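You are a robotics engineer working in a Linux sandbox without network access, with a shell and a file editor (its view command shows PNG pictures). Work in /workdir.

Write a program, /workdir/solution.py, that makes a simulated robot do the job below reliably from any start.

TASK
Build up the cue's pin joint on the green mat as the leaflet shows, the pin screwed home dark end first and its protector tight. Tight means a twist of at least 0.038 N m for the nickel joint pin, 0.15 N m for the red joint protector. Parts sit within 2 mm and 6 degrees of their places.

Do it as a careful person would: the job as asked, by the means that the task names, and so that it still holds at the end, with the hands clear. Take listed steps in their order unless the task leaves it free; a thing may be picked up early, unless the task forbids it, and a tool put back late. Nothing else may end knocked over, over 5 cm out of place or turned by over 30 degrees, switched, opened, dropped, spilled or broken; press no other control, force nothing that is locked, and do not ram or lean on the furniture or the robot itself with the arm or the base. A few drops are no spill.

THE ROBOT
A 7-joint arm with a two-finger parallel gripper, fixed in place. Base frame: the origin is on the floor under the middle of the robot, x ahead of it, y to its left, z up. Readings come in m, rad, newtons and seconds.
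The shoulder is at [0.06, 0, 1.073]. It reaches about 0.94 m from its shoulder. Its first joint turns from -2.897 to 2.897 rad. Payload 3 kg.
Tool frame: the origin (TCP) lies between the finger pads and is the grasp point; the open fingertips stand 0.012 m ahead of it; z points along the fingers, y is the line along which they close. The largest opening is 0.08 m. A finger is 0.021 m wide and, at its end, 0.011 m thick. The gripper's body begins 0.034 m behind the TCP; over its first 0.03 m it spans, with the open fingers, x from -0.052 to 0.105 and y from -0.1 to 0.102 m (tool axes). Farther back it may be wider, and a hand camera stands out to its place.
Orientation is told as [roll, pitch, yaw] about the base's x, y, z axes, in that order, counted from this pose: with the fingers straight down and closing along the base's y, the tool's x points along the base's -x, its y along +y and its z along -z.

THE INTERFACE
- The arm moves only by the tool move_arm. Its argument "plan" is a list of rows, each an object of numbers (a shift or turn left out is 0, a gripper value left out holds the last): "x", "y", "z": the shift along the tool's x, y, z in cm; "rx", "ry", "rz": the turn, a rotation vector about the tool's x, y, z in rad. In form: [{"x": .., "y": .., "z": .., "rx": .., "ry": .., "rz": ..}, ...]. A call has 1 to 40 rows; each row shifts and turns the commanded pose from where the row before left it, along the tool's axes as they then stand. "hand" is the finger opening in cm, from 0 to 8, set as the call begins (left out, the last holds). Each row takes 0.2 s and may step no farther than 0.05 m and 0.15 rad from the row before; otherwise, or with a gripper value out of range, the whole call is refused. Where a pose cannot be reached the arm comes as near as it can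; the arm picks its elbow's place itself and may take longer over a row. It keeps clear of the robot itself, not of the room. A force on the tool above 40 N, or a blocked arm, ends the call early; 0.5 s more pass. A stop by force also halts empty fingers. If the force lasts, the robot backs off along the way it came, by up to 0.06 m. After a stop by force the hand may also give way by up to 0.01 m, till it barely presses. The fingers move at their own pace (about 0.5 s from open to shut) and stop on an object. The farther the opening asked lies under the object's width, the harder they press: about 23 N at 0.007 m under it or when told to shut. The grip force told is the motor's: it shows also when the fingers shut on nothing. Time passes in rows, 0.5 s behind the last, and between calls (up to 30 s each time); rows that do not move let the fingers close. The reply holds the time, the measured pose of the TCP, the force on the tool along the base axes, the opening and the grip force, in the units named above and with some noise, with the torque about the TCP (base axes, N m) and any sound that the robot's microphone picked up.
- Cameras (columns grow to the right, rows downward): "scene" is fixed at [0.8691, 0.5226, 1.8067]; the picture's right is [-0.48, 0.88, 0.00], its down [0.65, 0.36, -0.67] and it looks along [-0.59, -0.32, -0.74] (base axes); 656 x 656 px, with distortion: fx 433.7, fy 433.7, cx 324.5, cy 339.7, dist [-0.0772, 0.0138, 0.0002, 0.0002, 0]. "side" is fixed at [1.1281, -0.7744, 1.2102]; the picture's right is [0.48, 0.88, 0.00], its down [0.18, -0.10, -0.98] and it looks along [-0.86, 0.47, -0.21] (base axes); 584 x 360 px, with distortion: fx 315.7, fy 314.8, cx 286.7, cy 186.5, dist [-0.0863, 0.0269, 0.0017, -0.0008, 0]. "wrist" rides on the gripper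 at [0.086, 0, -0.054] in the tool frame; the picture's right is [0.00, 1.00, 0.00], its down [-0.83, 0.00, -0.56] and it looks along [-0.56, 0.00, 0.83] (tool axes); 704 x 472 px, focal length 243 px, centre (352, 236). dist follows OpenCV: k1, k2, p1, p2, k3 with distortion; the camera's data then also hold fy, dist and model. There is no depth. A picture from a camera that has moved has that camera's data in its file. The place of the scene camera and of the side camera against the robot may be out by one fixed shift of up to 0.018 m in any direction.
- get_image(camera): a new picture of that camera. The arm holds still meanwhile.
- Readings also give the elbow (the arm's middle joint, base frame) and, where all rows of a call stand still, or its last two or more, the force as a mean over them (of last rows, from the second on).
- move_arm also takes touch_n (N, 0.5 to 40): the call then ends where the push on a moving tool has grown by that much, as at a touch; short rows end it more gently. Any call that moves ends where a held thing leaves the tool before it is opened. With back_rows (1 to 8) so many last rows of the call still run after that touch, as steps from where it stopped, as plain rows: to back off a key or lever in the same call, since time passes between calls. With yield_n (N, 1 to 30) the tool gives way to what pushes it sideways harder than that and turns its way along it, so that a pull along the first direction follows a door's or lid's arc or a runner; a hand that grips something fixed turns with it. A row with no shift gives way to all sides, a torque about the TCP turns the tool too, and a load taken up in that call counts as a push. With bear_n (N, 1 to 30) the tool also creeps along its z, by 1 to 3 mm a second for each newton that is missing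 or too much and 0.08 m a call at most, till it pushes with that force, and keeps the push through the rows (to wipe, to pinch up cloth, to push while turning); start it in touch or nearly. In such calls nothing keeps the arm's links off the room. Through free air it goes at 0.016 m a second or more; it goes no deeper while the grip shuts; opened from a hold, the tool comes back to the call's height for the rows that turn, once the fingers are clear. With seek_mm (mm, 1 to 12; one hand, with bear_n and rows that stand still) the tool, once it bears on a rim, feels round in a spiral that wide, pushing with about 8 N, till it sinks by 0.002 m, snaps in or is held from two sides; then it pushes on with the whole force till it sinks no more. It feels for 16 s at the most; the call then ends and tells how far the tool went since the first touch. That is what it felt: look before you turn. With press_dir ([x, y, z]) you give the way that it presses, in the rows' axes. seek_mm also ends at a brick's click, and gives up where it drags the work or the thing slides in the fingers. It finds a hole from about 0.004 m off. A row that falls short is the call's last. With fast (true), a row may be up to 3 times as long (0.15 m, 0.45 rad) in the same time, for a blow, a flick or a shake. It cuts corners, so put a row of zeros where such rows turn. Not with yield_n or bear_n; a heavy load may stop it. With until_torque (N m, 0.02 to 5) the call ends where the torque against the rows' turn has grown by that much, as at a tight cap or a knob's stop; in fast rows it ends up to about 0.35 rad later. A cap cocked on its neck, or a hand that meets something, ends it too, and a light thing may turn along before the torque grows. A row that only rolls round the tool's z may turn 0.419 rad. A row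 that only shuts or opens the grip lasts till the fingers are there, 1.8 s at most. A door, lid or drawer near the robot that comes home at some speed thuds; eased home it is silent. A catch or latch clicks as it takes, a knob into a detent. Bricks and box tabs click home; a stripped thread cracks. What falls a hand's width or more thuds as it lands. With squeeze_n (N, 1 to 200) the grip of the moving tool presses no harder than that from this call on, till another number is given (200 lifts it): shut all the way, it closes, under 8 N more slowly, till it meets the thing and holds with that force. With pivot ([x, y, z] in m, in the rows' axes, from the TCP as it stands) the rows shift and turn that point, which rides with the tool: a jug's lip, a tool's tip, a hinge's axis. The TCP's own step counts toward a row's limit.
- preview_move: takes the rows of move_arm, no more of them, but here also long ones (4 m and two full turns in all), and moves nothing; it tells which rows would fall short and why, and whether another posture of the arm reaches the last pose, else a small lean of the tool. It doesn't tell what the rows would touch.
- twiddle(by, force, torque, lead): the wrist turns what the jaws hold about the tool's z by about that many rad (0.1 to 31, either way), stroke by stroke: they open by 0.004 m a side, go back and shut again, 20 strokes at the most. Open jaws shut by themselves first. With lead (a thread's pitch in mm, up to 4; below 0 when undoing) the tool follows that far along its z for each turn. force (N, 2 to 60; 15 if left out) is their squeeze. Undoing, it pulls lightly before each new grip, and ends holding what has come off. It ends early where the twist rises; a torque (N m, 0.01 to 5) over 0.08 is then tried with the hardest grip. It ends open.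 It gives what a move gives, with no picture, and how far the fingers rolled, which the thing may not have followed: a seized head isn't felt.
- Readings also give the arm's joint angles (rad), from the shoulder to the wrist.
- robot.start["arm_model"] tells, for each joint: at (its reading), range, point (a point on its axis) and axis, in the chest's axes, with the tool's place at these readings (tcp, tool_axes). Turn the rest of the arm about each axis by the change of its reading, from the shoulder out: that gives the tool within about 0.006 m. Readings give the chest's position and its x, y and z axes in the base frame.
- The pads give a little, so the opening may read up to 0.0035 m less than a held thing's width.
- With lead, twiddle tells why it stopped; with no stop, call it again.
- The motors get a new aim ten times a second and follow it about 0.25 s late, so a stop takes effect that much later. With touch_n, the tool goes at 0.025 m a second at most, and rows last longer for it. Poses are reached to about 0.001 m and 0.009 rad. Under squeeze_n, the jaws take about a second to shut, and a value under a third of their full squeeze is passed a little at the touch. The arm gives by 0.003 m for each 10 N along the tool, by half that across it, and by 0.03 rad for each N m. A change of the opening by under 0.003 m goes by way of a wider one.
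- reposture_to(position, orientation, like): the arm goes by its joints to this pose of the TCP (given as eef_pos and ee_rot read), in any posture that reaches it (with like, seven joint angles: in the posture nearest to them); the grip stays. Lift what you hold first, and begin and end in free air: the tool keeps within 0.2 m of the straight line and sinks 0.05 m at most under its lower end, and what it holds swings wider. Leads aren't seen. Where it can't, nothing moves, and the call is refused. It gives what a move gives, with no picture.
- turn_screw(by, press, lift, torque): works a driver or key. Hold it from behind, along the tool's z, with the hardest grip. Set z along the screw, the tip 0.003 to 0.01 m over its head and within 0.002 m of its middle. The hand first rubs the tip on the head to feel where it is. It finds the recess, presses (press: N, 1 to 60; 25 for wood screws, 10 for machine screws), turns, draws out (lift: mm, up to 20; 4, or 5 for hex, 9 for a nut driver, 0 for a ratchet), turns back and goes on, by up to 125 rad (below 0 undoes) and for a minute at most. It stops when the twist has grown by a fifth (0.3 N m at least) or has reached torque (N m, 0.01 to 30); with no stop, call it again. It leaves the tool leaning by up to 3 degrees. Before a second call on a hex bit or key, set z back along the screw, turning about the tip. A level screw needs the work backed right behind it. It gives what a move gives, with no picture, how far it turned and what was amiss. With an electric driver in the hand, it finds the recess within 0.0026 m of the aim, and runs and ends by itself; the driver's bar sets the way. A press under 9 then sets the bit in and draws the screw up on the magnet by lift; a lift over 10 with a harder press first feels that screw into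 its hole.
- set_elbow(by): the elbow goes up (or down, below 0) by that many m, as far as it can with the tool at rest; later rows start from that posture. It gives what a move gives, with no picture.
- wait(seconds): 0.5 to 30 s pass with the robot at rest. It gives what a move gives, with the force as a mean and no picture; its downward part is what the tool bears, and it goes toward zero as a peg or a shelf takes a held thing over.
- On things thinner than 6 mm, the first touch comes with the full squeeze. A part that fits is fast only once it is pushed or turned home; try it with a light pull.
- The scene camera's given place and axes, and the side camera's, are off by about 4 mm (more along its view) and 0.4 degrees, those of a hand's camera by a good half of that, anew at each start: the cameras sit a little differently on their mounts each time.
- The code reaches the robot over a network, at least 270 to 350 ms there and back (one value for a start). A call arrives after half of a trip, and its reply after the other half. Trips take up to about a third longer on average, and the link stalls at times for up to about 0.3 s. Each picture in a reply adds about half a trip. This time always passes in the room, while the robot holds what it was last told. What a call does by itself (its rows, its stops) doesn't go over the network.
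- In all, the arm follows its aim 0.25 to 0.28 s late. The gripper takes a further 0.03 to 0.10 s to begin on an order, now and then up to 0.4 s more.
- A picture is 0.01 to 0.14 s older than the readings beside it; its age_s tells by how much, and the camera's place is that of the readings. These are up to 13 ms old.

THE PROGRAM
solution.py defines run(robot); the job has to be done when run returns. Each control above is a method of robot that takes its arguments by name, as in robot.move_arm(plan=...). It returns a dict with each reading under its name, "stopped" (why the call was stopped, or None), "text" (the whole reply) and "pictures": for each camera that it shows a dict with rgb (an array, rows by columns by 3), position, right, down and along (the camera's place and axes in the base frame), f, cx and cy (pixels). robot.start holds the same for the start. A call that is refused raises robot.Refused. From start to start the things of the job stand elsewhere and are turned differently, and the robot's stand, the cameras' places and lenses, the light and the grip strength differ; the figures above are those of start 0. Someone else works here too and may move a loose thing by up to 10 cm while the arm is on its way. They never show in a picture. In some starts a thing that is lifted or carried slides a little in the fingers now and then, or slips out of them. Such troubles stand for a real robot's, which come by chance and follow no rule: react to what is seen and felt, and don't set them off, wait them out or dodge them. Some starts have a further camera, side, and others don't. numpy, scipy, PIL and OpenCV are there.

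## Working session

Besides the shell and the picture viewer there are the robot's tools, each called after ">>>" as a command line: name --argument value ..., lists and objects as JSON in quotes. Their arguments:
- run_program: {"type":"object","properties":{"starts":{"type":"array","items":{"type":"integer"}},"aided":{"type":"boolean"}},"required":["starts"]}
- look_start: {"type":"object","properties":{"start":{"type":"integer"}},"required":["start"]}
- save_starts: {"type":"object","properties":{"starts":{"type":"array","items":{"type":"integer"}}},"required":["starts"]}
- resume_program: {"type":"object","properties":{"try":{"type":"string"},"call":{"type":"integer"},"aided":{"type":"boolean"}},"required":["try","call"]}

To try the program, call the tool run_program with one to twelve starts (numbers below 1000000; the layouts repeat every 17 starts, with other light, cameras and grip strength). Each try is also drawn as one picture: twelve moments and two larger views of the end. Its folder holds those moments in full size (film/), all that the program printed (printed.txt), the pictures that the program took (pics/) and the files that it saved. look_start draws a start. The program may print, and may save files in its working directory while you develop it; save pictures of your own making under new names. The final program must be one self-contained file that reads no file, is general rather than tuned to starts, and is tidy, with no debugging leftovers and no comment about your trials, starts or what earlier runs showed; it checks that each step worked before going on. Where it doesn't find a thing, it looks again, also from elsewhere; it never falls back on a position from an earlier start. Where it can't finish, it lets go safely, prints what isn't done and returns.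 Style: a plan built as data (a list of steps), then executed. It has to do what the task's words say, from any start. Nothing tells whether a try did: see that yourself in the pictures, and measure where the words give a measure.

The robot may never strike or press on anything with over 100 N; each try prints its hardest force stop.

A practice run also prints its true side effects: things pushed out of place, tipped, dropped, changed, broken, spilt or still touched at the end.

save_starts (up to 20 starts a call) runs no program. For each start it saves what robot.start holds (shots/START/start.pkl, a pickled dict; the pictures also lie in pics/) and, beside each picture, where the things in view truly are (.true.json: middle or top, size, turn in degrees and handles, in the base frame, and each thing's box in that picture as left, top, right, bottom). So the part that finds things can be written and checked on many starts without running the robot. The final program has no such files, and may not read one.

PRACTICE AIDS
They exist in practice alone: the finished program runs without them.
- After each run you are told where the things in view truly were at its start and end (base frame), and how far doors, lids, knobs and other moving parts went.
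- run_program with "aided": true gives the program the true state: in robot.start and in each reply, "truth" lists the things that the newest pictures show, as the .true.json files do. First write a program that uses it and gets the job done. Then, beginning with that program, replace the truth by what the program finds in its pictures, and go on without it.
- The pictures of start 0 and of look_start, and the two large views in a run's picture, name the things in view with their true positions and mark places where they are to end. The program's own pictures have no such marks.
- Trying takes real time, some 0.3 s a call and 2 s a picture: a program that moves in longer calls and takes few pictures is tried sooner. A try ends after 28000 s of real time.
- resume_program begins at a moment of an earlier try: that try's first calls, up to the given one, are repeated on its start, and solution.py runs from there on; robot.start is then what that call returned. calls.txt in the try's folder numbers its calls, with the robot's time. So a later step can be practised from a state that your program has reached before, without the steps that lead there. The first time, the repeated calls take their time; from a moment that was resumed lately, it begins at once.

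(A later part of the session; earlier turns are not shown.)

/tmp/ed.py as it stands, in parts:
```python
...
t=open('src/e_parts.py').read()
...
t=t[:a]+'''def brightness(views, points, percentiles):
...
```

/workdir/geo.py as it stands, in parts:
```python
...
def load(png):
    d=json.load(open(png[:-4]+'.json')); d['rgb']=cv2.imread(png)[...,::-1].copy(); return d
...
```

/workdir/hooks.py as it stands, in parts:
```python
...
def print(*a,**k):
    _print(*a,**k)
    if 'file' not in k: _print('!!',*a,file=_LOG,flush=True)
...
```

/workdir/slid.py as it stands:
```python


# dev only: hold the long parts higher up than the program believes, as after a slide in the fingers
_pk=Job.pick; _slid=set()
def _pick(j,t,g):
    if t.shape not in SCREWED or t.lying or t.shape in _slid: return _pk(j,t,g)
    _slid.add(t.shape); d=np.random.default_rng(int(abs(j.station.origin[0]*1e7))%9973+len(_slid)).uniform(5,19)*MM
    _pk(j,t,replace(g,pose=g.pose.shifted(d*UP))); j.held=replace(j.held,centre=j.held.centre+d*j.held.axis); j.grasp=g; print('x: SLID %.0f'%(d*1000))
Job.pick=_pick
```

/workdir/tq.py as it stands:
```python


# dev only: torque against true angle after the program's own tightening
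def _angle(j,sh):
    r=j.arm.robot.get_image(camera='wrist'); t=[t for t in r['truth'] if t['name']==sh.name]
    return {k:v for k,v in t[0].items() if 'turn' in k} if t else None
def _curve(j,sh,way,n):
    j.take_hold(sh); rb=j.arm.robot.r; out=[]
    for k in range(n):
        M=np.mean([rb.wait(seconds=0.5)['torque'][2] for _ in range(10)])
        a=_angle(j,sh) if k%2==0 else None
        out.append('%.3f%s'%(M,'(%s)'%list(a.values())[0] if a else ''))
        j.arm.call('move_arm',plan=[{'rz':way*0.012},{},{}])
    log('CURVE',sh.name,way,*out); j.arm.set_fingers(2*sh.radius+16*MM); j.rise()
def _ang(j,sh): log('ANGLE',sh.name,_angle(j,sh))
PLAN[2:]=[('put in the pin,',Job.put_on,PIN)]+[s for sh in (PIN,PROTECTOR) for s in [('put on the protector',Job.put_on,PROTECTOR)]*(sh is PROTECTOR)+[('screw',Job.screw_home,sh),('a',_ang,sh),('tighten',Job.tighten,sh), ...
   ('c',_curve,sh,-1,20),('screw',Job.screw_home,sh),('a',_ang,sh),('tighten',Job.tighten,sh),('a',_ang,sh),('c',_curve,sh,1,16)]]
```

>>> run_program --starts '[94,95]' --aided true

```text
start 94: the program ran to its end; ended at 1926 s after 1067 calls; force stops 0; side effects: none; picture: runs/034_start94/film.png
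truly, at the start (base frame, m): black joint ring middle [0.136, 0.51, 0.742], turned -132.0 degrees; purple stitch ring middle [0.232, 0.664, 0.743], turned 151.0 degrees; brass joint ring middle [0.146, 0.665, 0.742], turned 147.0 degrees; cream joint collar middle [0.45, 0.667, 0.748], turned -84.0 degrees; nickel joint pin middle [0.39, 0.585, 0.788], turned -4.0 degrees; red joint protector middle [0.258, 0.508, 0.764], turned -90.0 degrees; white mailer right front ear middle [-0.138, 0.567, 0.741], turned to -0.0 degrees (shut 90.0, open 0.0); blue chalk box middle [0.04, 0.628, 0.751], turned 8.0 degrees; white mailer right inner wall middle [-0.062, 0.65, 0.741], turned to 0.0 degrees (shut 90.0, open 0.0); white mailer front wall middle [-0.245, 0.566, 0.741], turned to 0.0 degrees (shut 90.0, open 0.0); white mailer right wall top middle [-0.095, 0.65, 0.741], turned to 0.0 degrees (shut 90.0, open 0.0); white mailer right outer wall middle [-0.128, 0.65, 0.741], turned to -0.0 degrees (shut 90.0, open 0.0); white mailer middle [-0.245, 0.65, 0.741], turned 0.0 degrees; green tip tin middle [0.04, 0.723, 0.748], turned -6.0 degrees
truly, at the end (base frame, m): purple stitch ring middle [0.232, 0.664, 0.743], turned 151.0 degrees; brass joint ring middle [0.146, 0.665, 0.742], turned 147.0 degrees; cream joint collar middle [0.45, 0.667, 0.748], turned -84.0 degrees; red joint protector middle [0.29, 0.753, 0.847], turned -82.0 degrees; pin joint leaflet middle [0.226, 0.932, 0.873], turned 18.0 degrees; joint parts board middle [0.31, 0.591, 0.755], turned -4.0 degrees; green tip tin middle [0.04, 0.723, 0.748], turned -6.0 degrees; blue chalk box middle [0.04, 0.628, 0.751], turned 8.0 degrees; screw-in bumper middle [0.61, 0.733, 0.875], turned 0.0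 degrees; cream butt cap middle [0.61, 0.733, 0.872], turned 0.0 degrees; cracked sleeve middle [0.61, 0.733, 0.818], turned 0.0 degrees; white mailer right inner wall middle [-0.062, 0.65, 0.741], turned to 0.0 degrees (shut 90.0, open 0.0)
truly, parts that move: white mailer right front ear turns from 90 (shut) to 0 (open) degrees: -0 at the start, -0 to -0 on the way, -0 at the end; white mailer right inner wall turns from 90 (shut) to 0 (open) degrees: 0 at the start, 0 to 0 on the way, 0 at the end; white mailer front wall turns from 90 (shut) to 0 (open) degrees: 0 at the start, 0 to 0 on the way, 0 at the end; white mailer right wall top turns from 90 (shut) to 0 (open) degrees: 0 at the start, 0 to 0 on the way, 0 at the end; white mailer right outer wall turns from 90 (shut) to 0 (open) degrees: -0 at the start, -0 to -0 on the way, -0 at the end; white mailer right back ear turns from 90 (shut) to 0 (open) degrees: 0 at the start, 0 to 0 on the way, 0 at the end; white mailer right lid wing turns from 90 (shut) to 0 (open) degrees: 0 at the start, 0 to 0 on the way, 0 at the end
screw: the nickel joint pin is not seen to be home
tighten: the nickel joint pin is not seen to be home
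The pin joint is built.

start 95: the program ran to its end; ended at 1796 s after 1035 calls; force stops 0; side effects: none; picture: runs/034_start95/film.png
truly, at the start (base frame, m): black joint ring middle [0.399, 0.508, 0.742], turned 83.0 degrees; purple stitch ring middle [0.246, 0.399, 0.743], turned -17.0 degrees; brass joint ring middle [0.535, 0.514, 0.742], turned -35.0 degrees; cream joint collar middle [0.438, 0.519, 0.748], turned 102.0 degrees; nickel joint pin middle [0.471, 0.453, 0.788], turned 0.0 degrees; red joint protector middle [0.383, 0.382, 0.764], turned -133.0 degrees; joint parts board middle [0.39, 0.453, 0.755], turned 0.0 degrees; blue chalk box middle [0.14, 0.478, 0.751], turned 8.0 degrees; green tip tin middle [0.14, 0.573, 0.748], turned -6.0 degrees; pin joint leaflet middle [0.342, 0.814, 0.873], turned 2.0 degrees; white mailer right inner wall middle [0.038, 0.5, 0.741], turned to 0.0 degrees (shut 90.0, open 0.0)
truly, at the end (base frame, m): black joint ring middle [0.399, 0.508, 0.742], turned 83.0 degrees; brass joint ring middle [0.535, 0.514, 0.742], turned -35.0 degrees; cream joint collar middle [0.438, 0.519, 0.748], turned 102.0 degrees; red joint protector middle [0.39, 0.603, 0.847], turned -125.0 degrees; joint parts board middle [0.39, 0.453, 0.755], turned 0.0 degrees; pin joint leaflet middle [0.342, 0.814, 0.873], turned 2.0 degrees; green tip tin middle [0.14, 0.573, 0.748], turned -6.0 degrees; screw-in bumper middle [0.71, 0.583, 0.875], turned 0.0 degrees; cream butt cap middle [0.71, 0.583, 0.872], turned 0.0 degrees; blue chalk box middle [0.14, 0.478, 0.751], turned 8.0 degrees; cracked sleeve middle [0.71, 0.583, 0.818], turned 0.0 degrees; white mailer right inner wall middle [0.038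, 0.5, 0.741], turned to 0.0 degrees (shut 90.0, open 0.0)
truly, parts that move: white mailer right inner wall turns from 90 (shut) to 0 (open) degrees: 0 at the start, 0 to 0 on the way, 0 at the end; white mailer right outer wall turns from 90 (shut) to 0 (open) degrees: -0 at the start, -0 to -0 on the way, -0 at the end; white mailer right front ear turns from 90 (shut) to 0 (open) degrees: -0 at the start, -0 to -0 on the way, -0 at the end; white mailer right back ear turns from 90 (shut) to 0 (open) degrees: 0 at the start, 0 to 0 on the way, 0 at the end; white mailer right wall top turns from 90 (shut) to 0 (open) degrees: 0 at the start, 0 to 0 on the way, 0 at the end; white mailer right lid wing turns from 90 (shut) to 0 (open) degrees: 0 at the start, 0 to 0 on the way, 0 at the end
The pin joint is built.
```

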